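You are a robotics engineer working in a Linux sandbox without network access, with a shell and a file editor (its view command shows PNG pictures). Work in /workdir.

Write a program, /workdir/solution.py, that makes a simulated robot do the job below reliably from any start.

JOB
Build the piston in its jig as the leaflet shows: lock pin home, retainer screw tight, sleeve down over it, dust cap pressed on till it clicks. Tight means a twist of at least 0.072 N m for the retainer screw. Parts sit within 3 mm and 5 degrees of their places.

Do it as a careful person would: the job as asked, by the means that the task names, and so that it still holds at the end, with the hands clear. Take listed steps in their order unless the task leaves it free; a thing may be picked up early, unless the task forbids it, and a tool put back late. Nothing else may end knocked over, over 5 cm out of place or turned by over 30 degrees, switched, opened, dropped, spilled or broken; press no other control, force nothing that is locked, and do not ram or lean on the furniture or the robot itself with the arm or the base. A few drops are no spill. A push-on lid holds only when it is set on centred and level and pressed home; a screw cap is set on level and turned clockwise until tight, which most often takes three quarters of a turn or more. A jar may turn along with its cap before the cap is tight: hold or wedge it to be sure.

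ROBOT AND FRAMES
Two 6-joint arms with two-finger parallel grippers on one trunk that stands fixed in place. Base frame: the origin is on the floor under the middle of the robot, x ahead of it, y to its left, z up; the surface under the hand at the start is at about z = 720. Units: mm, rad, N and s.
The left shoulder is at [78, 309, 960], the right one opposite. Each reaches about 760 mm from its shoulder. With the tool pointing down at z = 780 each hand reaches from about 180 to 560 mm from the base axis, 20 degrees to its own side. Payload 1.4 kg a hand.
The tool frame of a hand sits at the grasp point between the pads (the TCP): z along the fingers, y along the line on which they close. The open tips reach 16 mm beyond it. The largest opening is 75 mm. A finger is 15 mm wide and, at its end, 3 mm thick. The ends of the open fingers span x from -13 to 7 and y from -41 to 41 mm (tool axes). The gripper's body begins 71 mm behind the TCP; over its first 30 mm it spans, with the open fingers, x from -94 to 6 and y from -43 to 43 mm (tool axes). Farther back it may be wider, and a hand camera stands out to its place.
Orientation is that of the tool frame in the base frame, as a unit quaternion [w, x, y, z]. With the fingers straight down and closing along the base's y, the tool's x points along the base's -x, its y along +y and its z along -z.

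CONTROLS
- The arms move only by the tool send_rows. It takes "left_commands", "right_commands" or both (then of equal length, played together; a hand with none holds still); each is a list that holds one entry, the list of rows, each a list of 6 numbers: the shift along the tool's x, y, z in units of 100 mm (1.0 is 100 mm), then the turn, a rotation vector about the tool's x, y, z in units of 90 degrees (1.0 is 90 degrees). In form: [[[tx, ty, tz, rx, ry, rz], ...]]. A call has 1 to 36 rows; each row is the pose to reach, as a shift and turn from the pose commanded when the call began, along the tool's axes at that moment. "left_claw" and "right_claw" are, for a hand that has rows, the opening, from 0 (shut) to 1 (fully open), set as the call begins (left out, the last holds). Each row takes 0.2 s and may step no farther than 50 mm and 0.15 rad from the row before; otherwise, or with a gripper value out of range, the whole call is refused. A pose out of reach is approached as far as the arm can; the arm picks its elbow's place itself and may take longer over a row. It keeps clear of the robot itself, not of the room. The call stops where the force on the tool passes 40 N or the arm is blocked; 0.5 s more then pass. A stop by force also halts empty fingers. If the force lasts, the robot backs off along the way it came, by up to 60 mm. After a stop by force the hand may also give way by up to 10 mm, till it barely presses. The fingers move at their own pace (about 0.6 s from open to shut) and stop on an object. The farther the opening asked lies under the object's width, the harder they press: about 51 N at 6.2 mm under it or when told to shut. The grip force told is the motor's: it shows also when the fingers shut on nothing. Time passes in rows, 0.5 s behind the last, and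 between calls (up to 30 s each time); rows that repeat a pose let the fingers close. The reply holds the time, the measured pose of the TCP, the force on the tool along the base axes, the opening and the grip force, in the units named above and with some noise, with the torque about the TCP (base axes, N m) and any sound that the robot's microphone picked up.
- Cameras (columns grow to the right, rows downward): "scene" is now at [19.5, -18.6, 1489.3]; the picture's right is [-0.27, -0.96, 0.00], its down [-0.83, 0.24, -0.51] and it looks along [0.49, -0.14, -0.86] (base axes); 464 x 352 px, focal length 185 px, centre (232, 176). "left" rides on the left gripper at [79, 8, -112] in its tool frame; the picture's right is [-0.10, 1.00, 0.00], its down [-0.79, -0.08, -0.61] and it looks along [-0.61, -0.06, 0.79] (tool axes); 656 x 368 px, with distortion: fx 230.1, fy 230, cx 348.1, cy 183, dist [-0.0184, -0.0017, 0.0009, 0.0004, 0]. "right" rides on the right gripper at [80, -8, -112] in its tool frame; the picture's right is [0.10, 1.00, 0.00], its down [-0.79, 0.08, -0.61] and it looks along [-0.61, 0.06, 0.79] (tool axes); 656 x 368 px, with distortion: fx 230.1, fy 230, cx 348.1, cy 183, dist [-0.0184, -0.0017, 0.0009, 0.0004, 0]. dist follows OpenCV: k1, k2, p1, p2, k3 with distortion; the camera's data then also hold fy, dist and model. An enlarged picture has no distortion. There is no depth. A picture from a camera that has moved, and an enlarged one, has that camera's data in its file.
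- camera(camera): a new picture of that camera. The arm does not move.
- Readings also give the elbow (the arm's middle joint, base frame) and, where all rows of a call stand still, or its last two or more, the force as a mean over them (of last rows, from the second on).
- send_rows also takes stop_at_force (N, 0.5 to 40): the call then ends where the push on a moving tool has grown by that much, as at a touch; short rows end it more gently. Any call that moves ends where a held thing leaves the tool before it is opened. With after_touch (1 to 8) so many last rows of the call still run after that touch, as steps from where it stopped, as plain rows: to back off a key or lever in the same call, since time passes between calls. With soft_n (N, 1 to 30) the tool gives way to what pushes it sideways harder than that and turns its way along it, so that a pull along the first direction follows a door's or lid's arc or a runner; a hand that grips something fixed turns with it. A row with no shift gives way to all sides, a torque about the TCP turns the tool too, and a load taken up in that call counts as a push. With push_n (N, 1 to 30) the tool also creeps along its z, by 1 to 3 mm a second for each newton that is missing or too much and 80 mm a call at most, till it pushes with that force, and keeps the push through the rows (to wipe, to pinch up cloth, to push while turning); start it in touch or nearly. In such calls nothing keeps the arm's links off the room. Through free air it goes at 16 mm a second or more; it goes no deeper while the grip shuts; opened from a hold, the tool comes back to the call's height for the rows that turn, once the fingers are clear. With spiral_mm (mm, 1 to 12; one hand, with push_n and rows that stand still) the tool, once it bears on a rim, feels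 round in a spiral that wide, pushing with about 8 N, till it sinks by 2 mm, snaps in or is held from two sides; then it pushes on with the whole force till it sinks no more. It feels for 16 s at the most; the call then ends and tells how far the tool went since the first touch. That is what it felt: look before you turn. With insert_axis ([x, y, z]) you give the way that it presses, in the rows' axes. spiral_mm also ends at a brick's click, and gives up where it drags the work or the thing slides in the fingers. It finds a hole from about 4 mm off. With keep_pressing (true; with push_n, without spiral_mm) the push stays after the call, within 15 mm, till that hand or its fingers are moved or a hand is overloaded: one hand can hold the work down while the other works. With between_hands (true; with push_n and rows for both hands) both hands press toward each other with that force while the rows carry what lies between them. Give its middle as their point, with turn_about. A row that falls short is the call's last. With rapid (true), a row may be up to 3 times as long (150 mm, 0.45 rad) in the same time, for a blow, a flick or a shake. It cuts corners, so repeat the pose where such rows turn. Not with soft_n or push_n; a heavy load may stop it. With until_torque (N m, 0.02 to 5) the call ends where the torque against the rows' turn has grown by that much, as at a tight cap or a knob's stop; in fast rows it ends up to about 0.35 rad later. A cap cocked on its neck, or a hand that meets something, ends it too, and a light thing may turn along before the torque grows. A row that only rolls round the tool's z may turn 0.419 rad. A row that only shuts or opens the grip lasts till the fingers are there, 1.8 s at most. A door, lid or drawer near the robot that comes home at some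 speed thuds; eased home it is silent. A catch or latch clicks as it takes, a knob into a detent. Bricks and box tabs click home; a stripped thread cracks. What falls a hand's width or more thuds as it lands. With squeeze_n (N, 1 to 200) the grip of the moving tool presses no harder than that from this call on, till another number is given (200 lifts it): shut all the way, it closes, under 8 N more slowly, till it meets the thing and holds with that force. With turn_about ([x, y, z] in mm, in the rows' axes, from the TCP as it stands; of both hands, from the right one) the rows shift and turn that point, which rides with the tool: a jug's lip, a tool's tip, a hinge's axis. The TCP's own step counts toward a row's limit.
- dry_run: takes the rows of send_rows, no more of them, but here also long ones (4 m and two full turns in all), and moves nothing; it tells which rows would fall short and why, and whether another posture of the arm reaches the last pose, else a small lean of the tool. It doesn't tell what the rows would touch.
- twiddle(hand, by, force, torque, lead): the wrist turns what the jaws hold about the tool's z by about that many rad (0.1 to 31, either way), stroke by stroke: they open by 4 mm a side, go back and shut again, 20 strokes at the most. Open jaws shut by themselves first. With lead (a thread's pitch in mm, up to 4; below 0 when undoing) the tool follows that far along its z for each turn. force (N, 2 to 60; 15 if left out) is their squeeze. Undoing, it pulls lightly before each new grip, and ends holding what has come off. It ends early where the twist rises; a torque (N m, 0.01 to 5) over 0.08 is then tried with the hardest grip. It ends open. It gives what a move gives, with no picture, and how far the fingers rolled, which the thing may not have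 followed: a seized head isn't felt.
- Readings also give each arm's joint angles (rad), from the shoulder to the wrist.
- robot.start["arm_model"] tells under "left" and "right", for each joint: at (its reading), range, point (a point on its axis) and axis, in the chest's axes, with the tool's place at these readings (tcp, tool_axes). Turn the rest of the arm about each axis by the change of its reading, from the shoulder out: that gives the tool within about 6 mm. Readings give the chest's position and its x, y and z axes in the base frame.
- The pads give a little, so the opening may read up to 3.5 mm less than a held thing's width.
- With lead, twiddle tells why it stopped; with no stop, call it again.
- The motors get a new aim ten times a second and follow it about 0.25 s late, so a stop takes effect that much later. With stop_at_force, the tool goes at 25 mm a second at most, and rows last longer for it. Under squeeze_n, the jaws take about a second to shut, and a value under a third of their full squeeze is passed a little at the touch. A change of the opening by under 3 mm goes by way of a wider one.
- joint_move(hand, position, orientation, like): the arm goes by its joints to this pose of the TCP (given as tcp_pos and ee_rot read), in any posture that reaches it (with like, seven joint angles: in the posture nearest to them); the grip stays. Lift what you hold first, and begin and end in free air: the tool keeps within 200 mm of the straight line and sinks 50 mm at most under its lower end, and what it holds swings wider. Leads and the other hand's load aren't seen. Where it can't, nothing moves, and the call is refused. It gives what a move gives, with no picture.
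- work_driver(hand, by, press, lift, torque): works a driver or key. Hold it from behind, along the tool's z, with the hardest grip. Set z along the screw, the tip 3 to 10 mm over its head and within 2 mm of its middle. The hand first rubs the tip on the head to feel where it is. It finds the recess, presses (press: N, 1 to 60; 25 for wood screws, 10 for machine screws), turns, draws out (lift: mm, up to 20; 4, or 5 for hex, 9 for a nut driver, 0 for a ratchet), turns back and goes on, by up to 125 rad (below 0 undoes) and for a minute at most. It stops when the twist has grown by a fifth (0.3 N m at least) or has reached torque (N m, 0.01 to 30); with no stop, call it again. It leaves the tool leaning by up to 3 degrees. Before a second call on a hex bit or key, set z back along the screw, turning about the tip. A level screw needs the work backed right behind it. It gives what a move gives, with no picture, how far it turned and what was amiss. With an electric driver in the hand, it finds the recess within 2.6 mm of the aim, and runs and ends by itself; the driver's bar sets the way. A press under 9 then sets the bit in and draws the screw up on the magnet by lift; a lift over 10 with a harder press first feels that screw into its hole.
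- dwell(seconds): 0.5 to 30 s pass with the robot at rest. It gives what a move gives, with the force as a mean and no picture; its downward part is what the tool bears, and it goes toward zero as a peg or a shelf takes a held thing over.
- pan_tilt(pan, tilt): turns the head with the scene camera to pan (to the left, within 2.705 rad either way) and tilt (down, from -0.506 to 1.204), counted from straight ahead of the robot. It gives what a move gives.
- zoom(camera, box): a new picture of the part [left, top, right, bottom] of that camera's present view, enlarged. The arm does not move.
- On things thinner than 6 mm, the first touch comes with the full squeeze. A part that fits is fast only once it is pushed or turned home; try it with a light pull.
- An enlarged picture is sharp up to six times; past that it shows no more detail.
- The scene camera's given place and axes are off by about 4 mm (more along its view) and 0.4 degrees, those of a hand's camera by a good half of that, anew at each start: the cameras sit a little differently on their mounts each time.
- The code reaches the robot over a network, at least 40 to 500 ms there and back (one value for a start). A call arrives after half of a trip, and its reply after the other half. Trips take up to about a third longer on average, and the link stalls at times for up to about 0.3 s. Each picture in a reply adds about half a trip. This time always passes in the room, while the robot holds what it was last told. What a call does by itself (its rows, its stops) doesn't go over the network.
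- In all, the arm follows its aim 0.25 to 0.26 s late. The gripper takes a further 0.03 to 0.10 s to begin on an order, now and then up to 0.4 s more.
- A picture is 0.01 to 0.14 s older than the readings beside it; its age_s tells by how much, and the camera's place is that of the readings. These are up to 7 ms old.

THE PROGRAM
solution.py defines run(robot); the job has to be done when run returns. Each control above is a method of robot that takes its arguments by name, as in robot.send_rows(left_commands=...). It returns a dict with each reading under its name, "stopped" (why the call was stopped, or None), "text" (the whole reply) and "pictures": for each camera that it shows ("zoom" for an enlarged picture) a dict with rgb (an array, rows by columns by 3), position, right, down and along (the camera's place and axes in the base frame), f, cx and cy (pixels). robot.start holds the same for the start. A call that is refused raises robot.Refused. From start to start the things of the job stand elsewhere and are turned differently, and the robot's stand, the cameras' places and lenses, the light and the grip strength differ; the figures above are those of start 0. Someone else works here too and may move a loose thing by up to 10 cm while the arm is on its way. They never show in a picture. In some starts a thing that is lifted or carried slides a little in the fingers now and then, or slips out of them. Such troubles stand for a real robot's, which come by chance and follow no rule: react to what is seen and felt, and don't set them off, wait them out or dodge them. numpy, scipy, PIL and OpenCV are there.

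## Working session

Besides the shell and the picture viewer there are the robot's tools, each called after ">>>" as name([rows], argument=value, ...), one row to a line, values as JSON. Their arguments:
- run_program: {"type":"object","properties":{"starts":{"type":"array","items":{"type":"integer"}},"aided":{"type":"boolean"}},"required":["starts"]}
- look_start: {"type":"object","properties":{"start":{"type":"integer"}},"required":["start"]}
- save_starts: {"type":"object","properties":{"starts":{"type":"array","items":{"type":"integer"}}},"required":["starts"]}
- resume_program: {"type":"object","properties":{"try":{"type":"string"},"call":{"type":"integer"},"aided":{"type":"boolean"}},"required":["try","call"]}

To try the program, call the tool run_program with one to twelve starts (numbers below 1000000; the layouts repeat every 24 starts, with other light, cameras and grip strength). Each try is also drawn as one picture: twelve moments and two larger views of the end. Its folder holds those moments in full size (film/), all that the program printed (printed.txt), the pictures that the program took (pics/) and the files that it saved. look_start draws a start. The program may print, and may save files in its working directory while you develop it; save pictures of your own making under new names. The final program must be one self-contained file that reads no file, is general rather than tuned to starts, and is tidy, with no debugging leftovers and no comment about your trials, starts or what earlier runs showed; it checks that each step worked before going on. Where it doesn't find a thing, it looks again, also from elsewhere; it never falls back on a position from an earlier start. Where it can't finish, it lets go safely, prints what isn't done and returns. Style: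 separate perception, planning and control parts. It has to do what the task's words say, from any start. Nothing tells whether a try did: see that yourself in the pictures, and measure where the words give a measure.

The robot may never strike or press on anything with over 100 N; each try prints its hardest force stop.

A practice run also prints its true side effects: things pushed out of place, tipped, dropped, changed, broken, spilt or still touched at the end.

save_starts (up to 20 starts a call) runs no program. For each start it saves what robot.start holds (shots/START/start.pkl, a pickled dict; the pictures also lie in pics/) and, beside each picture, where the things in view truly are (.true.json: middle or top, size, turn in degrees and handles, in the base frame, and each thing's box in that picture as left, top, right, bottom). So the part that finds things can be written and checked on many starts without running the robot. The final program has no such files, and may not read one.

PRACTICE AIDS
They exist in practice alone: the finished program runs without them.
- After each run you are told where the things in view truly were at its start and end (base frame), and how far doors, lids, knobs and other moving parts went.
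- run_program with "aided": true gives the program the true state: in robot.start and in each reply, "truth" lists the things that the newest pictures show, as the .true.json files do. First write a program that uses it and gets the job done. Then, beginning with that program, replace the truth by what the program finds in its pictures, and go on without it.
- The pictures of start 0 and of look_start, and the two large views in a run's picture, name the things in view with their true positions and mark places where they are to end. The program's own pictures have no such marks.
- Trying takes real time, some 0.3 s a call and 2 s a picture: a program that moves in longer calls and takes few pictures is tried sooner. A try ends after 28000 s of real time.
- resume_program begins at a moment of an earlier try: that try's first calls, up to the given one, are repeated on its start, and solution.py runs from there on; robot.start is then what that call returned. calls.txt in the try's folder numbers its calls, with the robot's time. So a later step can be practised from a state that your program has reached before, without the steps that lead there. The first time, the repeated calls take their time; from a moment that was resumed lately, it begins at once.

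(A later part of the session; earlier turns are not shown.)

```bash
cd /workdir; cat src/23_parts.py; cat src/62_fitting.py
```

```text
PLATES = 11.5


class Kind:
    """What is known beforehand of a thing: its shape, its telling colour and the ways it can lie.

    It is laid out in one of its rests, and a fall may leave it in one of its upsets. A flat thing that has come to lie
    upside down tips upright when it is let go in the pose toppling.
    """

    def __init__(self, shape, colour, rests=(HERE,), upsets=(), turns=1, least=0.3, flat=False):
        self.shape, self.colour, self.rests, self.upsets, self.turns, self.least = shape, colour, rests, upsets, turns, least
        self.middle = (shape.skin.min(0) + shape.skin.max(0)) / 2
        self.radius = norm(shape.skin - self.middle, axis=1).max()
        on_table = [rest for rest in [*rests, *upsets] if self.lowest(rest) < 2]
        self.stable = on_table[:2 + len(upsets)]
        self.fallen = [*rests, *upsets, *(shift(PLATES * Z) @ rest for rest in on_table)]
        self.toppling = [shift(51.5 * Z) @ spin(Y, 74 * DEG) @ shift(-self.middle)] * flat

    def lowest(self, T):
        return place(T, self.shape.skin)[..., 2].min(-1)

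    def lying(self, rest, spot, headings):
        """Poses of the thing in that rest, with its middle over the spot."""
        middle = place(rest, self.middle) * [1, 1, 0]
        return shift([spot[0], spot[1], TABLE]) @ spin(Z, np.asarray(headings, float)) @ shift(-middle) @ rest

    def headings(self, rest):
        """The headings that have to be tried to find it in that rest; turns is its symmetry, 0 for a round thing."""
        if abs(rest[2, 2]) < 0.99:
            return np.arange(24) * np.pi / 12
        return np.arange(-180, 180, 8 * self.turns) * DEG / self.turns if self.turns else np.zeros(1)


def on_side(height, rise, roll=0.0):
    return shift(height * Z) @ spin(Y, (90 - rise) * DEG) @ spin(Z, roll * DEG)


def upside_down(height):
    return shift(height * Z) @ DOWN


KINDS = {
    "jig": Kind(jig_shape(), "orange", least=0.4),
    "stand": Kind(stand_shape(), "dark", turns=2),
    "driver": Kind(driver_shape(), "yellow", [shift(18 * Z)], turns=2, least=0.2),
    "board": Kind(board_shape(), "white", turns=2),
    "fork": Kind(fork_shape(), "dark", turns=4),
    "rest": Kind(rest_shape(), "dark", turns=2),
    "cap": Kind(cap_shape(), "red", upsets=[upside_down(19)], turns=0, flat=True),
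    "sleeve": Kind(sleeve_shape(), "dark", upsets=[on_side(27.8, 2.1), upside_down(52.2)], turns=0, least=0.22),
    "seal": Kind(seal_shape(), "brown", [shift(22 * Z), HERE], [upside_down(6.9)], turns=0, flat=True),
    "retainer": Kind(retainer_shape(), "grey", [shift(21 * Z), HERE], [upside_down(7.8)], turns=0, flat=True),
    "pin": Kind(pin_shape(), "red", [on_side(11.2, -6)], turns=0, least=0.2),
    "rod": Kind(rod_shape(), "metal", [on_side(23.5, 4.5, 90), on_side(22.8, 15), on_side(23.2, 9, 45),
                                       on_side(23.2, 9, -45)], turns=2, least=0.2),
    "screw": Kind(screw_shape(), "metal", [shift(11.7 * Z)], [on_side(4.35, 10)], turns=0, least=0.15),
}


CORNERS = np.array([[-5.8, 0, 16], [6.6, 0, 16]])


def by_corner(low, tilts=range(-20, 51, 5), depth=6.2):
    """Grasps from above on an upright round thing, with the fingers' lowest corner at the height low."""
    tilts = np.array(tilts) * DEG
    aside = np.maximum(0.5, depth * (1 - abs(tilts) / (45 * DEG))) * np.where(tilts < 0, 1, -1)
    corner = CORNERS[(tilts >= 0).astype(int)]
    return shift(np.outer(aside, X) + low * Z) @ leaning(0, tilts) @ shift(-corner)


def when_upset(name, height, low, headings=(0,)):
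    """Grasps from above on a round thing that lies upset, over a height of its own axis and turned from that axis."""
    upset = KINDS[name].upsets[0]
    grasps = np.vstack([spin(Z, heading * DEG) @ by_corner(low, range(-35, 51, 5)) for heading in headings])
    return inv(upset) @ shift(place(upset, height * Z) * [1, 1, 0]) @ grasps


def by_pad(height, pad, tilts):
    """Grasps that put a point of the pads on the thing's axis at that height."""
    return shift(height * Z) @ leaning(0, np.array(tilts) * DEG) @ shift(-np.array(pad, float))


def by_ends(height, away):
    """Grasps with the jaws along the thing's axis and the fingertips so far away from it."""
    return shift(height * Z) @ spin(X, np.array([-90, 90]) * DEG) @ shift([-0.4, 0, -16 - away])


def by_tips(height, facing):
    """Poses of shut fingers whose foremost corner bears on the middle of a thing's end."""
    tilt, roll = grid(np.arange(0, 61, 10) * DEG, np.arange(0, 360, 30) * DEG)
    turned = spin(Y, tilt) @ spin(Z, roll)
    corners = np.array(list(itertools.product((-5.3, 6.1), (-2, 2), [16])))
    weights = np.exp(2 * place(turned, corners)[..., 2])
    return shift(height * Z) @ facing @ turned @ shift(-weights @ corners / weights.sum(1, keepdims=True))


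class Hold:
    """One way to hold a part: the tool's poses in the part's frame, turned about its axis; alike ones share a key.

    Across a slim place the jaws may come askew, since they turn the part straight as they shut. Where the fingers
    stand out beyond the part, they have to let go of it early.
    """

    def __init__(self, width, grasps, turns=range(0, 360, 10), round_part=True, seats=True, leeway=3.0, early=0.0):
        self.width, self.seats, self.leeway, self.early = width, seats, leeway, early
        self.slim = width < 15 and not seats
        index, turns = grid(np.arange(len(grasps)), np.array(turns))
        self.grasps = spin(Z, turns * DEG) @ grasps[index]
        self.alike = index * 360 + (0 if round_part else turns % 180)

    def least_alike(self, cost):
        """For each grasp, the least cost among the grasps that differ from it only by the part's symmetry."""
        least = np.empty_like(cost)
        for key in np.unique(self.alike):
            least[..., self.alike == key] = cost[..., self.alike == key].min(-1, keepdims=True)
        return least


class Part:
    """How a thing is held, and how it goes into its seat on the thing named on.

    tip is the point that goes in first, entry how far before the seat that happens, short how far before the seat
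    the fingers let go, tolerance how exactly the tip has to be aimed (mm, degrees), and force how hard it may be pushed.
    ledge is the height over the seat of what lies under the fingertips, back the place of the end that is pushed,
    and home how near to its seat the part has to come.
    """

    def __init__(self, name, holds, on, seat, tip, entry, short=0.0, tolerance=(0.55, 1.4), force=4.0, squeeze=200,
                 ledge=-99.0, back=None, home=1.2):
        self.name, self.holds, self.on, self.seat = name, holds, on, seat
        self.tip, self.entry, self.short, self.tolerance = tip * Z, entry, short, np.multiply(tolerance, [1, DEG])
        self.force, self.squeeze, self.ledge, self.home = force, squeeze, ledge, home
        self.slack = 2.2 + entry / 40
        self.inward = Z if tip > 0 else -Z
        self.shown = (back or 0.0) * Z
        self.push = back and Hold(0.0, by_tips(back, HERE if tip > 0 else DOWN), range(0, 360, 20))

    def before(self, seat, distance):
        return seat @ shift(-distance * self.inward)

    def let_go_at(self, grip):
        """How far before the seat the fingers have to let go, with the part held like that."""
        return max(self.short, self.ledge + 0.5 - place(inv(grip), CORNERS)[:, 2].min())


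ALL_ROUND = range(-180, 180, 10)
SIDEWAYS = [*range(-140, -44, 10), *range(49, 141, 7)]
ROD_HOLDS = [Hold(47.1, by_pad(3.5, (1, 0, 9), [*range(-130, -39, 10), *range(0, 137, 8)]), round_part=False),
             Hold(12.2, by_pad(-46.4, (0, 0, 4), ALL_ROUND), (90, 270), False, False),
             Hold(39.2, by_pad(-46.4, (0.5, 0, 11), ALL_ROUND), (0, 180), False, False),
             Hold(7.1, by_ends(3.55, 12), round_part=False, seats=False)]
PIN_HOLDS = [Hold(22.5, by_pad(-13.5, (0.5, 0, 10.5), SIDEWAYS)), Hold(23.3, by_ends(-11.65, 5.8), seats=False),
             Hold(10.3, by_pad(16, (0.5, 0, 11.5), SIDEWAYS), seats=False)]
SEAL_HOLDS = [Hold(48.6, by_corner(1.0), leeway=1.7), Hold(48.6, when_upset("seal", 0, 1.5), seats=False, leeway=1.7)]
RETAINER_HOLDS = [Hold(44.2, by_corner(3.7), leeway=1.3), Hold(44.2, when_upset("retainer", 0, 1.5), seats=False, leeway=1.7)]
SCREW_HOLDS = [Hold(8.8, by_corner(-4.5), leeway=1.8, early=1.5),
               Hold(8.8, when_upset("screw", 1.8, 1.0, (0, 180)), leeway=1.4, early=4.0),
               Hold(4.9, when_upset("screw", -6.8, 0.7, (0, 180)), seats=False, leeway=1.4),
               Hold(15.3, when_upset("screw", -3.7, 0.7, (90, 270)), seats=False, leeway=1.4)]
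SLEEVE_HOLDS = [Hold(59.2, by_corner(38.0)), Hold(56.6, when_upset("sleeve", 27, 18.0, (0, 180)), seats=False)]
CAP_HOLDS = [Hold(21.8, by_corner(9.0), leeway=2.0), Hold(59.8, when_upset("cap", 0, 7.0), seats=False)]
TURNING = by_corner(0.0, range(5, 56, 5), 5.0)
PARTS = {part.name: part for part in (
    Part("rod", ROD_HOLDS, "jig", shift(80 * Z), -66.0, 66.0, short=8.0, tolerance=(0.8, 0.9), force=8, ledge=2.0),
    Part("pin", PIN_HOLDS, "jig", shift([-30.84, 0, 33.5]) @ ALONG_X, 57.0, 57.0, short=22.0, tolerance=(0.65, 1.4),
         force=6, back=-23.3),
    Part("seal", SEAL_HOLDS, "rod", shift(7.0 * Z), 0.0, 4.9, squeeze=25),
    Part("retainer", RETAINER_HOLDS, "seal", shift(2.35 * Z), 0.0, 4.55, squeeze=25, ledge=4.55),
    Part("screw", SCREW_HOLDS, "retainer", shift(7.8 * Z), -11.4, 11.4, short=6.0, tolerance=(0.7, 2.0), squeeze=25,
         ledge=0.0),
    Part("sleeve", SLEEVE_HOLDS, "seal", shift(-29.3 * Z), 0.0, 36.4, tolerance=(0.55, 1.0), force=20),
    Part("cap", CAP_HOLDS, "sleeve", shift(47.4 * Z), 0.0, 4.8, short=1.0,
         tolerance=(0.65, 1.5), back=19.0, home=2.5),
)}


class Bench:
    """Where the things are believed to be."""

    def __init__(self):
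        self.poses = {}
        self.mounted = ["jig"]
        self.shapes = {name: kind.shape for name, kind in KINDS.items()}

    def add(self, name, shape, T):
        self.shapes[name], self.poses[name] = shape, T

    def middle(self, name):
        return place(self.poses[name], KINDS[name].middle)

    def seat(self, part):
        return (self.poses[part.on] if part.on in self.mounted else self.seat(PARTS[part.on])) @ part.seat

    def misfit(self, part):
        """How far a part lies before its seat, how far beside the seat's axis, and how much it leans."""
        if part.name not in self.poses:
            return np.full(3, np.inf)
        T = inv(self.seat(part)) @ self.poses[part.name]
        return np.array([-T[:3, 3] @ part.inward, norm(T[:2, 3]), angle_between(T[:3, 2], Z)])

    def has_entered(self, part):
        return (self.misfit(part) < [part.entry - 1, 4.5, 8 * DEG]).all()

    def is_home(self, part):
        return (abs(self.misfit(part)) < [part.home, 4.0, 4 * DEG]).all()

    def mount(self, part):
        """Notes that a part sits level in its seat."""
        seat = self.seat(part)
        T = inv(seat) @ self.poses[part.name]
        self.poses[part.name] = seat @ shift(T[:3, 3] * [1, 1, 0]) @ spin(Z, bearing(T[:3, 0]))
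        self.mounted.append(part.name)

    def shift_stack(self, way):
        for name, T in self.poses.items():
            if name in PARTS and norm((T - self.poses["jig"])[:2, 3]) < 12:
                self.poses[name] = shift(way) @ T

    def things(self, but=()):
        return [(self.shapes[name], T) for name, T in self.poses.items() if name not in but]

    def prisms(self, but=()):
        return [prism.moved(T) for shape, T in self.things(but) for prism in shape.prisms]

    def gaps(self, name, T):
        """How far a thing at T is from the table, and how far from the nearest other thing."""
        points = place(T, np.vstack([self.shapes[name].skin, self.shapes[name].spots]))
        return points[:, 2].min() - TABLE, min(prism.distance(points).min() for prism in self.prisms([name]))

    def turn_board(self):
        """The board looks alike from both ends; what stands on its pedestals tells them apart."""
        for name, x in PEDESTALS.items():
            if name in self.poses and "board" in self.poses:
                if norm(place(inv(self.poses["board"]), self.poses[name][:3, 3]) - [-x, 0, 22]) < 8:
                    self.poses["board"] = self.poses["board"] @ spin(Z, np.pi)
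class Insertion:
    """Sets the part that a hand holds into its seat, up to where the fingers have to let go."""

    GAP = 5.5

    def __init__(self, cell, move):
        self.cell, self.arm, self.part = cell, move.arm, move.part
        self.turn = inv(cell.bench.seat(move.part)) @ move.goal
        self.way = move.goal[:3, :3] @ move.part.inward
        self.observers = []

    def tool_at(self, distance):
        return self.part.before(self.cell.bench.seat(self.part) @ self.turn, distance) @ inv(self.arm.grip)

    @property
    def tip(self):
        return place(self.arm.grip, self.part.tip)

    @property
    def short(self):
        return self.part.let_go_at(self.arm.grip)

    @property
    def left(self):
        """How far the part still has to go."""
        return self.arm.behind(self.tool_at(0), self.tip, self.way)

    @property
    def aside(self):
        """How far its tip is beside the seat's axis."""
        return norm(np.cross(place(self.tool_at(0), self.tip) - place(self.arm.tool, self.tip), self.way))

    def has_entered(self):
        entry = self.part.entry
        return self.left < max(entry - min(2, entry / 4), min(self.short + 1.2, entry - 0.3)) and self.aside < 3 + entry / 20

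    def measure(self):
        cell, arm = self.cell, self.arm
        cell.eyes.measure(arm, self.observers, self.part)
        if cell.planner.clearance(arm, arm.reach_for(self.tool_at(self.short)), extra=NO_BALLS, alone=True)[0] < -1.5:
            raise Trouble(f"the {self.part.name} has turned too far in the fingers")

    def carry_out(self):
        """Gives the hands that then see the part."""
        cell, arm, part = self.cell, self.arm, self.part
        if not self.has_entered():
            cell.go(arm, arm.reach_for(self.tool_at(part.entry + 14)), 150)
        arm.reserved = [arm.reach_for(self.tool_at(part.short))]
        self.observers = cell.watch(arm.other, place(self.tool_at(part.entry + 3), self.tip), [part.on])
        arm.reserved = []
        for _ in range(7):
            if not self.has_entered():
                self.enter()
            if self.work_in():
                return [arm, *self.observers]
            self.withdraw()
        raise Trouble(f"the {part.name} does not go in")

    def work_in(self):
        """Feeds the part on as long as it is seen to be on its way in; gives whether the fingers may let go."""
        arm, part = self.arm, self.part
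        hopeful = self.has_entered()
        for _ in range(3):
            before = self.left
            if hopeful:
                arm.feed(self.tool_at(self.short), self.tip, self.way, part.force)
            stuck = hopeful and self.left > max(before - 0.5, self.short + 1)
            arm.relax()
            self.measure()
            if self.left < self.short + part.slack and (self.has_entered() or self.aside < part.tolerance[0]):
                return True
            hopeful = self.has_entered() or self.left < part.entry + 1.5 and self.aside < 2.5 * part.tolerance[0]
            if stuck or not hopeful:
                break
        return False

    def enter(self):
        arm, part = self.arm, self.part
        for content in (1, 1.4, 1.8, 2.2):
            self.measure()
            if not arm.line_up(self.tool_at(max(part.entry - 0.7, self.short)), self.tip, self.way, self.GAP, part.tolerance, content):
                break
        for beyond in (1.0, 3.0):
            if not self.has_entered():
                arm.advance(self.tool_at(max(part.entry - 4, self.short)), self.tip, self.way, beyond)

    def withdraw(self):
        arm, part = self.arm, self.part
        if self.left < part.entry - 4:
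            arm.feed(self.tool_at(part.entry - 4), self.tip, -self.way, part.force, enough=3.0)
        arm.relax()
        arm.line(self.tool_at(part.entry + self.GAP + 4), 30, False)


def push_home(cell, part, limit, beyond):
    """Pushes a part into its seat with shut fingers, with up to that force or till it clicks; gives the hand."""
    now = cell.bench.poses[part.name]
    seat = now @ shift(part.inward * cell.bench.misfit(part)[0])
    move = cell.grasps.choose_push(part, seat)
    arm, way, tips = move.arm, seat[:3, :3] @ part.inward, place(inv(move.grasp), part.shown)
    cell.park(arm.other)
    arm.set_jaws(0, squeeze_n=25)
    cell.go(arm, arm.reach_for(part.before(now, 12) @ move.grasp), 150)
    cell.eyes.set_true(arm)
    arm.line_up(now @ move.grasp, tips, way, 8, (1.2, 2 * DEG))
    arm.feed(part.before(seat, -beyond) @ move.grasp, tips, way, limit, 6.0, until_click=True)
    arm.relax()
    arm.line(part.before(seat, 25) @ move.grasp, 40, False)
    return arm


class Tightening:
    """Turns the screw home with the fingertips, stroke by stroke; they slide on its head before harm is done."""

    SQUEEZE, OPENING = 46, 21.0
    FREE_TWIST, TIGHT_TWIST = 0.06, 0.06

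    def __init__(self, cell):
        self.cell = cell
        self.seat = shift(cell.bench.seat(PARTS["screw"])[:3, 3])
        self.axis = cell.bench.poses["jig"][:3, 3]
        self.arm, long = cell.grasps.choose_stroke(self.seat, cell.arms, 14)
        short = cell.grasps.choose_stroke(self.seat, [self.arm], 6)[1]
        self.long, self.short = inv(self.seat) @ long, inv(self.seat) @ short
        self.drift = np.zeros(3)

    def carry_out(self):
        """Gives the hand, once three of the last four strokes have met the twist of a tight screw."""
        cell, arm = self.cell, self.arm
        cell.park(arm.other)
        arm.set_jaws(self.OPENING)
        cell.go(arm, arm.reach_for(shift(25 * Z) @ self.seat @ self.long[0]), 150)
        stroke, free, tight, missed = self.long, [self.FREE_TWIST] * 2, [], 0
        arm.line(shift(7 * Z) @ self.seat @ stroke[0], 40)
        for _ in range(60):
            self.seat = cell.eyes.gauge_stack([arm])
            met = self.turn(stroke)
            missed = missed + 1 if met is None else 0
            if met is not None:
                tight.append(met > np.median(free) + self.TIGHT_TWIST)
                free += [met] * (not tight[-1])
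            if missed == 2 or sum(tight[-4:]) >= 3:
                break
            stroke = self.short if missed or any(tight[-2:]) else self.long
            self.hover_to(self.seat @ stroke[0])
        arm.line(shift(30 * Z) @ arm.tool, 40, False)
        if sum(tight[-4:]) < 3:
            raise Trouble("the screw does not come tight")
        return arm

    def hover_to(self, T):
        """Takes the open fingers round the screw's head to just over a pose."""
        now, axis = self.arm.tool, self.seat[:3, 3]
        poses = between(now, T, 12)
        tips = place(inv(T), axis)
        poses[:, :3, 3] = axis + 5 * Z - poses[:, :3, :3] @ tips
        self.arm.follow(self.arm.reach_for(poses), 280)

    def turn(self, stroke):
        """One stroke, which ends on the jig's axis. Gives the twist at its end, or None if the fingers lost the head."""
        arm, poses, level = self.arm, self.seat @ stroke, np.array([1, 1, 0])
        tips = place(inv(poses[0]), self.seat[:3, 3])
        arm.line_up(poses[0], tips, -Z, 4, (1.2, 3 * DEG))
        for beyond in (0.8, 1.5):
            if arm.behind(poses[0], tips, -Z) > 1.2:
                arm.advance(poses[0], tips, -Z, beyond)
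        share = np.arange(len(poses))[:, None] / (len(self.long) - 1)
        way = (self.axis - self.seat[:3, 3]) * level - self.drift
        met = None
        with contextlib.suppress(Stopped):
            arm.set_jaws(0, squeeze_n=self.SQUEEZE)
            if 6.2 < arm.width < 9.8:
                ways = arm.follow(arm.reach_for(shift(share * way) @ poses), 220, False, press=-2 * Z)
                self.drift += 0.4 * (place(arm.tool, tips) - self.axis) * level * (stroke is self.long)
                met = -arm.twist_felt(tips, ways) if arm.width > 5.5 else None
        arm.set_jaws(self.OPENING)
        return met
```

```bash
cd /workdir; cat src/61_handling.py src/70_job.py src/60_cell.py; cat dev/t36.py dev/p.sh
```

```text
class Handling:
    """Picks parts up and lays them down."""

    SIGHTS = (50, 65, 80, 95, GraspPlanner.LIFT)
    TIPS = 12 * Z

    def __init__(self, cell):
        self.cell, self.bench, self.eyes, self.planner = cell, cell.bench, cell.eyes, cell.planner
        self.move, self.origin = None, None

    def fetch(self, part):
        """Ends with the part in a hand that can seat it; gives that hand's move."""
        for _ in range(7):
            move = self.approach(part)
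            self.pick_up(move)
            if move.seats:
                return move
            self.lay_down(move, move.goal)
            if move.topples:
                self.eyes.forget(move.part.name)
        raise Trouble(f"the {part.name} does not come to lie so that it can be taken")

    def approach(self, part):
        """Chooses a move and looks at its part from above, until the look bears the choice out."""
        for _ in range(5):
            if part.name not in self.bench.poses:
                self.cell.search(part.name)
            move = self.cell.grasps.choose(part)
            arm, name = move.arm, move.part.name
            believed = move.tool_on(self.bench.poses[name])
            self.hover(arm, believed, move.opening)
            if not self.eyes.examine(arm, name):
                self.eyes.forget(name)
                self.cell.search(name)
                continue
            change = untwist(inv(believed) @ move.tool_on(self.bench.poses[name]))
            if norm(change[:3]) < 12 and norm(change[3:]) < 6 * DEG:
                return move
        raise Trouble(f"the {part.name} is not to be found")

    def hover(self, arm, T, least):
        """Brings a hand over the pose T, with the jaws wide open for a free view if there is room for that."""
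        self.cell.park(arm.other)
        above = arm.model.solve(np.array([raised(T, height) for height in self.SIGHTS]))
        opening = OPEN if self.planner.clearance(arm, above[:-1], OPEN).max() > 7 else least
        if abs(arm.width - opening) > 3:
            arm.set_jaws(opening)
        self.cell.go(arm, above[np.minimum(self.planner.clearance(arm, above), 7).argmax()])

    def reach_in(self, move, T):
        """Brings the open fingers round a part; where a straight move misses, one joint alone carries them in."""
        arm, leeway = move.arm, move.hold.leeway
        way = unit(T[:3, 3] - raised(T, 1)[:3, 3])
        lead, rate = arm.lead_joint(self.TIPS, way)
        arc = arm.reach_for(T) - np.outer(np.linspace(0, 13, 7), np.eye(6)[lead] * rate)
        room = self.planner.clearance(arm, arc, extra=NO_BALLS, alone=True)
        for attempt in range(7):
            if attempt:
                arm.line(raised(T, 14), 40)
            if attempt and room.min() > -0.3 and room[-1] > 4:
                arm.line_up(T, self.TIPS, way, 13, (leeway / 2, 2 * DEG))
            else:
                arm.line(raised(T, 1), 30)
            for _ in range(2):
                if arm.behind(T, self.TIPS, way) > 1:
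                    arm.advance(T, self.TIPS, way, -0.3)
            if norm(place(arm.tool, self.TIPS) - place(T, self.TIPS)) < leeway * (1 + 0.12 * attempt):
                return
        raise Trouble(f"the fingers do not get round the {move.part.name}")

    def pick_up(self, move):
        arm, name = move.arm, move.part.name
        T = move.tool_on(self.bench.poses[name])
        arm.line(raised(T, GraspPlanner.LIFT), opening=move.opening)
        arm.line(raised(T, 12), 40)
        self.eyes.refine(arm, name)
        T = move.tool_on(self.bench.poses[name])
        self.reach_in(move, T)
        arm.set_jaws(0, squeeze_n=move.part.squeeze)
        if not -4.5 < arm.width - move.hold.width < 2.5:
            self.let_go(arm, move.opening)
            raise Trouble(f"the fingers did not shut on the {name} as they should")
        del self.bench.poses[name]
        self.move, self.origin = move, T @ inv(move.grasp)
        grip = inv(arm.tool) @ self.origin
        arm.load, arm.grip = name, shift(-place(grip @ move.grasp, self.TIPS) * Y) @ grip
        arm.line(shift(GraspPlanner.LIFT * Z) @ arm.tool, 40, False)
        self.eyes.check_grip(arm)

    def let_go(self, arm, opening):
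        """Opens the fingers and draws them away from what they held."""
        arm.relax()
        if arm.load:
            self.bench.poses[arm.load] = arm.tool @ arm.grip
        arm.load = None
        arm.set_jaws(opening)
        arm.line(raised(arm.tool, GraspPlanner.LIFT + 10), 40, False)

    def lay_down(self, move, goal):
        arm, grasps = move.arm, self.cell.grasps
        self.cell.go(arm, arm.reach_for(shift(grasps.LIFT * Z) @ grasps.letting_go(move, goal)), 150)
        self.eyes.check_grip(arm)
        arm.line(shift(-Z) @ grasps.letting_go(move, goal), 30, False)
        self.let_go(arm, min(move.opening, move.hold.width + 18))
        self.bench.poses[move.part.name] = goal

    def free_hands(self):
        """Puts back what a hand holds, and draws the hands away from the things; gives where a lost part fell."""
        fell = None
        for arm in self.cell.arms:
            arm.reserved = []
            if arm.load and arm.is_empty:
                fell = place(arm.tool @ arm.grip, KINDS[arm.load].middle)
                self.eyes.last_seen[arm.load] = np.r_[fell[:2], TABLE]
                arm.load = None
            if arm.load and self.planner.clearance(arm, arm.posture)[0] > -1:
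                self.lay_down(self.move, self.origin)
            elif arm.load or self.planner.clearance(arm, arm.posture)[0] < 5:
                self.let_go(arm, arm.width + 12 * bool(arm.load or not arm.is_empty))
        return fell
# ======================================================================================================
# The job
# ======================================================================================================

class Job:
    """Mounts the parts one after the other, and looks after each try whether it worked."""

    TRIES = 8

    def __init__(self, robot):
        self.cell = Cell(robot)
        self.bench, self.eyes = self.cell.bench, self.cell.eyes
        self.handling = Handling(self.cell)
        self.troubles = (Trouble, robot.Refused)
        self.screw_is_tight = False
        self.finishes = {"pin": self.push_pin, "screw": self.tighten_screw, "cap": self.press_cap}

    def mount(self, part):
        upset = False
        for arm in self.cell.arms:
            arm.clicked = False
        for _ in range(self.TRIES):
            try:
                if upset:
                    self.recover(part)
                upset = False
                if self.work_on(part):
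                    self.bench.mount(part)
                    return
            except self.troubles as trouble:
                print(f"{part.name}: {trouble}")
                self.cell.grasps.failures += [(arm, arm.posture) for arm in self.cell.arms]
                upset = True
        raise Trouble(f"the {part.name} is not home after {self.TRIES} tries")

    def work_on(self, part):
        """Does what is still to be done for a part; gives whether it is then home."""
        finish = self.finishes.get(part.name)
        if not (self.bench.has_entered(part) if finish else self.bench.is_home(part)):
            move = self.handling.fetch(part)
            arms = Insertion(self.cell, move).carry_out()
            self.handling.let_go(move.arm, move.hold.width + 10)
            self.eyes.inspect(arms, part)
        if finish and not (self.bench.has_entered(part) and finish(part)):
            return False
        return self.bench.is_home(part)

    def recover(self, part):
        """Frees the hands, and looks at the seat if the part may be there; elsewhere it has to be looked for."""
        fell, seat = self.handling.free_hands(), self.bench.seat(part)
        if fell is not None and norm(np.cross(fell - seat[:3, 3], seat[:3, 2])) < 25:
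            self.bench.poses[part.name] = seat
        if self.bench.misfit(part)[1] < 25 and self.bench.misfit(part)[0] < part.entry + 20:
            self.look_at(part, [])
        else:
            self.eyes.forget(part.name)

    def look_at(self, part, arms):
        """Measures a part at its seat with the given hands, where they are, and with the others from the side."""
        target = place(self.bench.poses[part.name], part.shown / 2)
        for arm in [arm for arm in self.cell.arms if arm not in arms]:
            arms = arms + self.cell.watch(arm, target, [part.name, part.on])
        self.eyes.inspect(arms, part)

    def push_pin(self, part):
        if not self.bench.is_home(part):
            self.look_at(part, [push_home(self.cell, part, 5, 2.5)])
        return True

    def tighten_screw(self, part):
        if not self.screw_is_tight:
            arm = Tightening(self.cell).carry_out()
            self.screw_is_tight = True
            self.look_at(part, [arm])
        return True

    def press_cap(self, part):
        if not any(arm.clicked for arm in self.cell.arms):
            self.look_at(part, [push_home(self.cell, part, 22, 8)])
        return any(arm.clicked for arm in self.cell.arms)

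    def withdraw(self):
        """Leaves the bench with empty hands."""
        for step in (self.handling.free_hands, self.handling.free_hands, self.cell.park_both):
            try:
                step()
            except self.troubles as trouble:
                print(f"While drawing the hands back: {trouble}")


def run(robot):
    job = Job(robot)
    try:
        job.cell.wake()
        for part in PARTS.values():
            job.mount(part)
    except job.troubles as trouble:
        print(f"Giving up: {trouble}")
    job.withdraw()
    missing = [name for name in PARTS if name not in job.bench.mounted]
    print(f"Not done: {', '.join(missing)}" if missing else "The piston is built.")
class Cell:
    """The robot at its bench: what it knows, and the moves that all steps share."""

    def __init__(self, robot):
        self.bench = Bench()
        self.arms = [Arm(robot, side) for side in ("left", "right")]
        self.arms[0].other, self.arms[1].other = self.arms[::-1]
        self.eyes = Eyes(robot, self.bench, self.arms)
        self.planner = Planner(self.bench, self.arms)
        self.grasps = GraspPlanner(self.planner)

    def parking(self, arm):
        return arm.kinematics.solve(shift([250, np.copysign(450, arm.kinematics.base[1]), 990]) @ DOWN)

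    def go(self, arm, q, speed=220.0):
        if norm((q - arm.posture) * LEVERS) > 3:
            arm.follow(self.planner.route(arm, q), speed)

    def park(self, arm):
        if norm((self.parking(arm) - arm.posture) * LEVERS) > 40:
            self.go(arm, self.parking(arm), 260)

    def park_both(self):
        for arm in sorted(self.arms, key=lambda arm: -arm.tool[2, 3]):
            self.park(arm)

    def watch(self, arm, target, but):
        """Brings a hand to where it sees the target; gives a list with that hand, or an empty one."""
        for _ in range(2):
            q = self.planner.lookout(arm, target, but)
            with contextlib.suppress(NoWay):
                if q is not None:
                    self.go(arm, q)
                    return [arm]
        return []

    def wake(self):
        """Finds the things, and learns where the hands truly are."""
        for arm in self.arms:
            arm.jump(self.parking(arm))
            arm.open_wide()
            self.eyes.fit_mount(arm)
        for pan in (0.0, -0.15, 0.15):
            self.eyes.face_bench(pan)
            self.eyes.survey()
            if all(name in self.bench.poses for name in ("jig", "driver")):
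                break
        if "jig" not in self.bench.poses:
            raise Trouble("the jig is not to be found")
        jig = self.bench.poses["jig"]
        self.bench.poses["jig"] = shift([*jig[:2, 3], TABLE]) @ spin(Z, bearing(jig[:3, 0]))
        for arm in self.arms:
            self.calibrate(arm)
            self.park(arm)

    def calibrate(self, arm, count=8):
        """Shows the jig to a hand's camera from postures that differ as much as they can."""
        target = place(self.bench.poses["jig"], 45 * Z)
        sights = arm.model.sights
        for _ in range(3 * count):
            if len(sights) >= count:
                return
            first = len(sights) < 2
            q, eyes = self.planner.viewpoints(arm, target, (250, 330) if first else (190, 280), 58 if first else 40, but=["jig"])
            way = unit(eyes - target)
            q = q[(way[:, 2] > 0.35) & (way[:, 2] < 0.9) & (way[:, 0] < 0.3)]
            apart = norm((q[:, None] - ([s[0] for s in sights] or [arm.posture])) * [1.5, 1, 1, 1, 1, 0.6], axis=2).min(1)
            order = np.argsort(-apart if sights else apart)
            with contextlib.suppress(Trouble):
                if len(order):
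                    arm.follow(self.planner.route(arm, q[self.planner.random.choice(order[:4])], 55 if first else 30), 260)
                    self.eyes.sight_jig(arm, (45, 28, 20, 14)[min(len(sights), 3)])
        raise Trouble(f"the {arm.side} camera does not make out the jig")

    def overlook(self, target, distances, slope, but=()):
        """Brings a hand over a spot on the table; gives that hand, if one can get there."""
        arm, q = self.planner.overlook(target, distances, slope, but)
        with contextlib.suppress(NoWay):
            if arm:
                self.park(arm.other)
                arm.open_wide()
                self.go(arm, q)
                return arm
        return None

    def search(self, name):
        """Looks for a loose part with the head's camera, then with the hands', first where the head cannot see."""
        bench, eyes = self.bench, self.eyes
        self.park_both()
        view = eyes.survey_again()
        eyes.mark_unchanged(view, name)
        if self.follow_up(name, eyes.likely_poses(view, name)[:4]):
            return
        x, y = grid(*(np.arange(low, high, 20.0) for low, high in AREA.T))
        spots = np.c_[x, y, np.full(len(x), TABLE + 8)]
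        near = norm(spots[:, None] - spots[::3], axis=2) < 90
        chance = np.where(view.screened(spots), 10.0, 1.0) * (np.min([p.distance(spots + 5 * Z) for p in bench.prisms()], 0) > 0)
        chance *= 1 + 19 * (norm(spots - eyes.last_seen.get(name, 0), axis=1) < 160)
        for _ in range(9):
            around = near[:, (chance @ near).argmax()]
            target = np.average(spots[around], 0, chance[around] + 1e-9)
            chance[around] *= 0.5
            arm = self.overlook(target, (220, 330), 90 * DEG)
            if arm:
                view = eyes.look(arm, target, 130)
                chance[view.inside(view.project(spots), 30) & ~view.screened(spots) & (norm(spots - target, axis=1) < 150)] *= 0.05
                eyes.mark_known(view, name)
                if self.follow_up(name, eyes.likely_poses(view, name)[:1]):
                    return
        raise Trouble(f"the {name} is not to be found")

    def follow_up(self, name, poses):
        """Takes a close look at each place where a part may lie; gives whether it was found."""
        for T in poses:
            self.bench.poses[name] = T
            arm = self.overlook(self.bench.middle(name), (170, 240), 62 * DEG, [name])
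            if arm and self.eyes.examine(arm, name, fallen=True):
                return True
            self.eyes.forget(name, refuted=True)
        return False
"""offline measure/inspect on saved views: t36.py RUN part me|done [calls]"""
from vw import *
import types,os
def scene(run,fs,part):
    vs=[loadv(f) for f in fs]; views=[v for v,_ in vs]; sc=views[-1].screens
    b=Bench(); hands=[]; extra=[]
    inv_sh={id(k.shape):n for n,k in KINDS.items()}
    for sh,T in sc:
        n=inv_sh.get(id(sh))
        if n: b.poses[n]=T
        else: extra.append((sh,T))
    names=list(PARTS); b.mounted=['jig']+names[:names.index(part.name)]
    e=object.__new__(Eyes); e.bench=b; e.arms=[]
    return e,b,views,extra,vs[-1][1]
def groups(run,pat):
    g={}
    for f in files(run,[pat]): g.setdefault(int(os.path.basename(f).split('_')[1][1:]),[]).append(f)
    return {c:fs[1::2] if len(fs)>1 else fs for c,fs in g.items()}
if __name__=='__main__':
  part=PARTS[sys.argv[2]]; mode=sys.argv[3]; calls=[int(x) for x in sys.argv[4:]]; ims=[]
  for run in sys.argv[1].split(','):
    run='030_start'+run if len(run)<3 else run
    for c,fs in groups(run,f'*_{mode}_{part.name}_*').items():
        if calls and c not in calls: continue
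        e,b,views,extra,old=scene(run,fs,part); seat0=b.seat(part)
        if mode=='me':
            T=b.poses.pop(part.name); tool=min((H for _,H in extra[-2:]),key=lambda H:norm(H[:3,3]-T[:3,3]))
            arm=types.SimpleNamespace(load=part.name,tool=tool,grip=inv(tool)@T)
            e.screens=lambda:b.things()+extra+[(KINDS[part.name].shape,T)]
            st=e.follow_stack(part.on,views); fit=e.fit_load(arm,views,1.5,0.04)
        else:
            T=b.poses[part.name]; e.screens=lambda:b.things()+extra
            st=e.follow_stack(part.on,views); fit=e.fit_at_seat(part,views)
        seat=b.seat(part); U=inv(seat)@fit.pose; O=inv(seat)@old[-1][1]; P=inv(seat)@T
        if mode=='done' or calls or angle_between(U[:3,2],O[:3,2])>2*DEG or norm(place(U,part.tip)-place(O,part.tip))>1 or angle_between(U[:3,2],P[:3,2])>6*DEG or norm((seat-seat0)[:3,3])>1.2:
            f=lambda U:'%s %s'%((place(U,part.tip)-part.tip).round(1),(U[:2,2]/DEG).round())
            print(run[-2:],c,'stack',(seat-seat0)[:2,3].round(1),st and '%.2f'%st.edges,'prior',f(P),'old',f(O),'NEW',f(U),'sc %.2f ext %.0f'%(fit.score,fit.extent))
            for v in views:
                ims.append(draw(v,[(KINDS[part.name].shape,fit.pose)],3,True,pad=30))
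  if ims: sheet(ims[:48],cols=8 if len(ims)>24 else 6,size=162 if len(ims)>24 else 215)
#!/bin/bash
# p.sh run [from [to]] : filtered log
d=$(ls -d /workdir/runs/$1* | head -1); f=$d/log.txt; [ -f $f ] || f=$d/printed.txt
grep -v -E "  reg |  load |  seated|mean force|joints allow a turn about the tool's z of:|stops so far:" $f | sed -E "s/ \[['\"].*$//" | awk -v a=${2:-0} -v b=${3:-99999} '{ if (match($0,/^\[[0-9]+ /)) n=substr($0,2,RLENGTH-2)+0; if (n>=a && n<=b) print }' | grep -v -E "${X:-NOTHING}" | cut -c1-${W:-170}
```

```bash
cd /workdir; W=170 X="lean|line |jaws|line_up" dev/p.sh 031_start49 440 560 | head -90
```

```text
[444 1122s] stroke 15 met 0.072 Mz 0.083 tw 0.061 w 8.0 end [-0.08 -0.19  0.39] seat [0.64 1.49]
[449 1135s] advance (0.8,) off [0.12 1.18 1.17] rot [-0.49 -0.05  0.62]
[452 1146s] stroke 15 met 0.062 Mz 0.075 tw 0.049 w 7.7 end [-0.21 -0.13  0.8 ] seat [1.05 1.12]
[462 1174s] advance (0.8,) off [0.72 1.36 1.  ] rot [ 0.44 -0.74  0.23]
[465 1185s] stroke 15 met 0.088 Mz 0.118 tw 0.059 w 7.8 end [ 0.97 -2.77  0.79] seat [0.79 1.23]
[471 1200s] advance (0.8,) off [0.42 0.49 1.28] rot [-0.44 -0.15 -0.01]
[472 1203s] advance (1.5,) off [0.38 0.03 1.18] rot [-0.45 -0.14 -0.03]
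[475 1214s] stroke 15 met 0.086 Mz 0.106 tw 0.065 w 7.8 end [-1.12  0.28  0.67] seat [1.06 1.56]
[482 1232s] advance (0.8,) off [0.08 0.34 1.18] rot [-0.46 -0.17  0.21]
[485 1244s] stroke 15 met 0.059 Mz 0.066 tw 0.052 w 7.9 end [-1.11  0.08  0.59] seat [1.02 1.43]
[490 1256s] advance (0.8,) off [1.07 1.79 0.92] rot [ 0.08 -0.1   1.69]
[493 1268s] stroke 15 met 0.067 Mz 0.086 tw 0.047 w 8.0 end [-0.38 -0.71  0.31] seat [0.09 1.62]
[503 1295s] advance (0.8,) off [3.13 1.03 1.49] rot [-0.35 -1.49  0.09]
[504 1297s] advance (1.5,) off [3.34 0.43 1.5 ] rot [-0.38 -1.44  0.01]
[507 1308s] stroke 15 met 0.043 Mz 0.035 tw 0.051 w 7.6 end [-0.27  0.24  0.89] seat [0.26 1.64]
[516 1332s] advance (0.8,) off [1.73 1.01 1.84] rot [-0.48 -0.95  0.25]
[517 1335s] advance (1.5,) off [2.69 0.71 1.77] rot [-0.46 -1.    0.22]
[520 1346s] stroke 15 met 0.112 Mz 0.136 tw 0.088 w 7.7 end [0.04 0.72 1.38] seat [0.54 1.39]
[524 1356s] advance (0.8,) off [1.59 1.1  1.12] rot [ 0.06 -0.19 -0.13]
   [reply 526] stopped in row 23 (right hand): the held thing left the tool; the commanded pose is now the measured one heard None False
[529 1368s] stroke 15 met None seat [0.82 0.97]
[533 1376s] advance (0.8,) off [2.56 2.54 1.01] rot [ 0.02 -0.34  1.07]
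[536 1384s] stroke 7 met None seat [0.76 1.11]
screw: the screw does not come tight
[544 1405s] inspect screw score 0.43 edges 0.49 worst 0.28 col 0.98 [-0.48  0.36  0.04  0.28  0.29 -9.73] misfit [0.04 0.6  0.4 ]
[544 1405s] choose_stroke right 15 tilt 30
[544 1405s] choose_stroke right 7 tilt 20
[554 1446s] advance (0.8,) off [-1.08 -0.06  1.1 ] rot [-0.02  0.28  0.44]
[557 1458s] stroke 15 met 0.165 Mz 0.227 tw 0.103 w 7.3 end [-3.64  3.44  0.39] seat [0.49 0.78]
```

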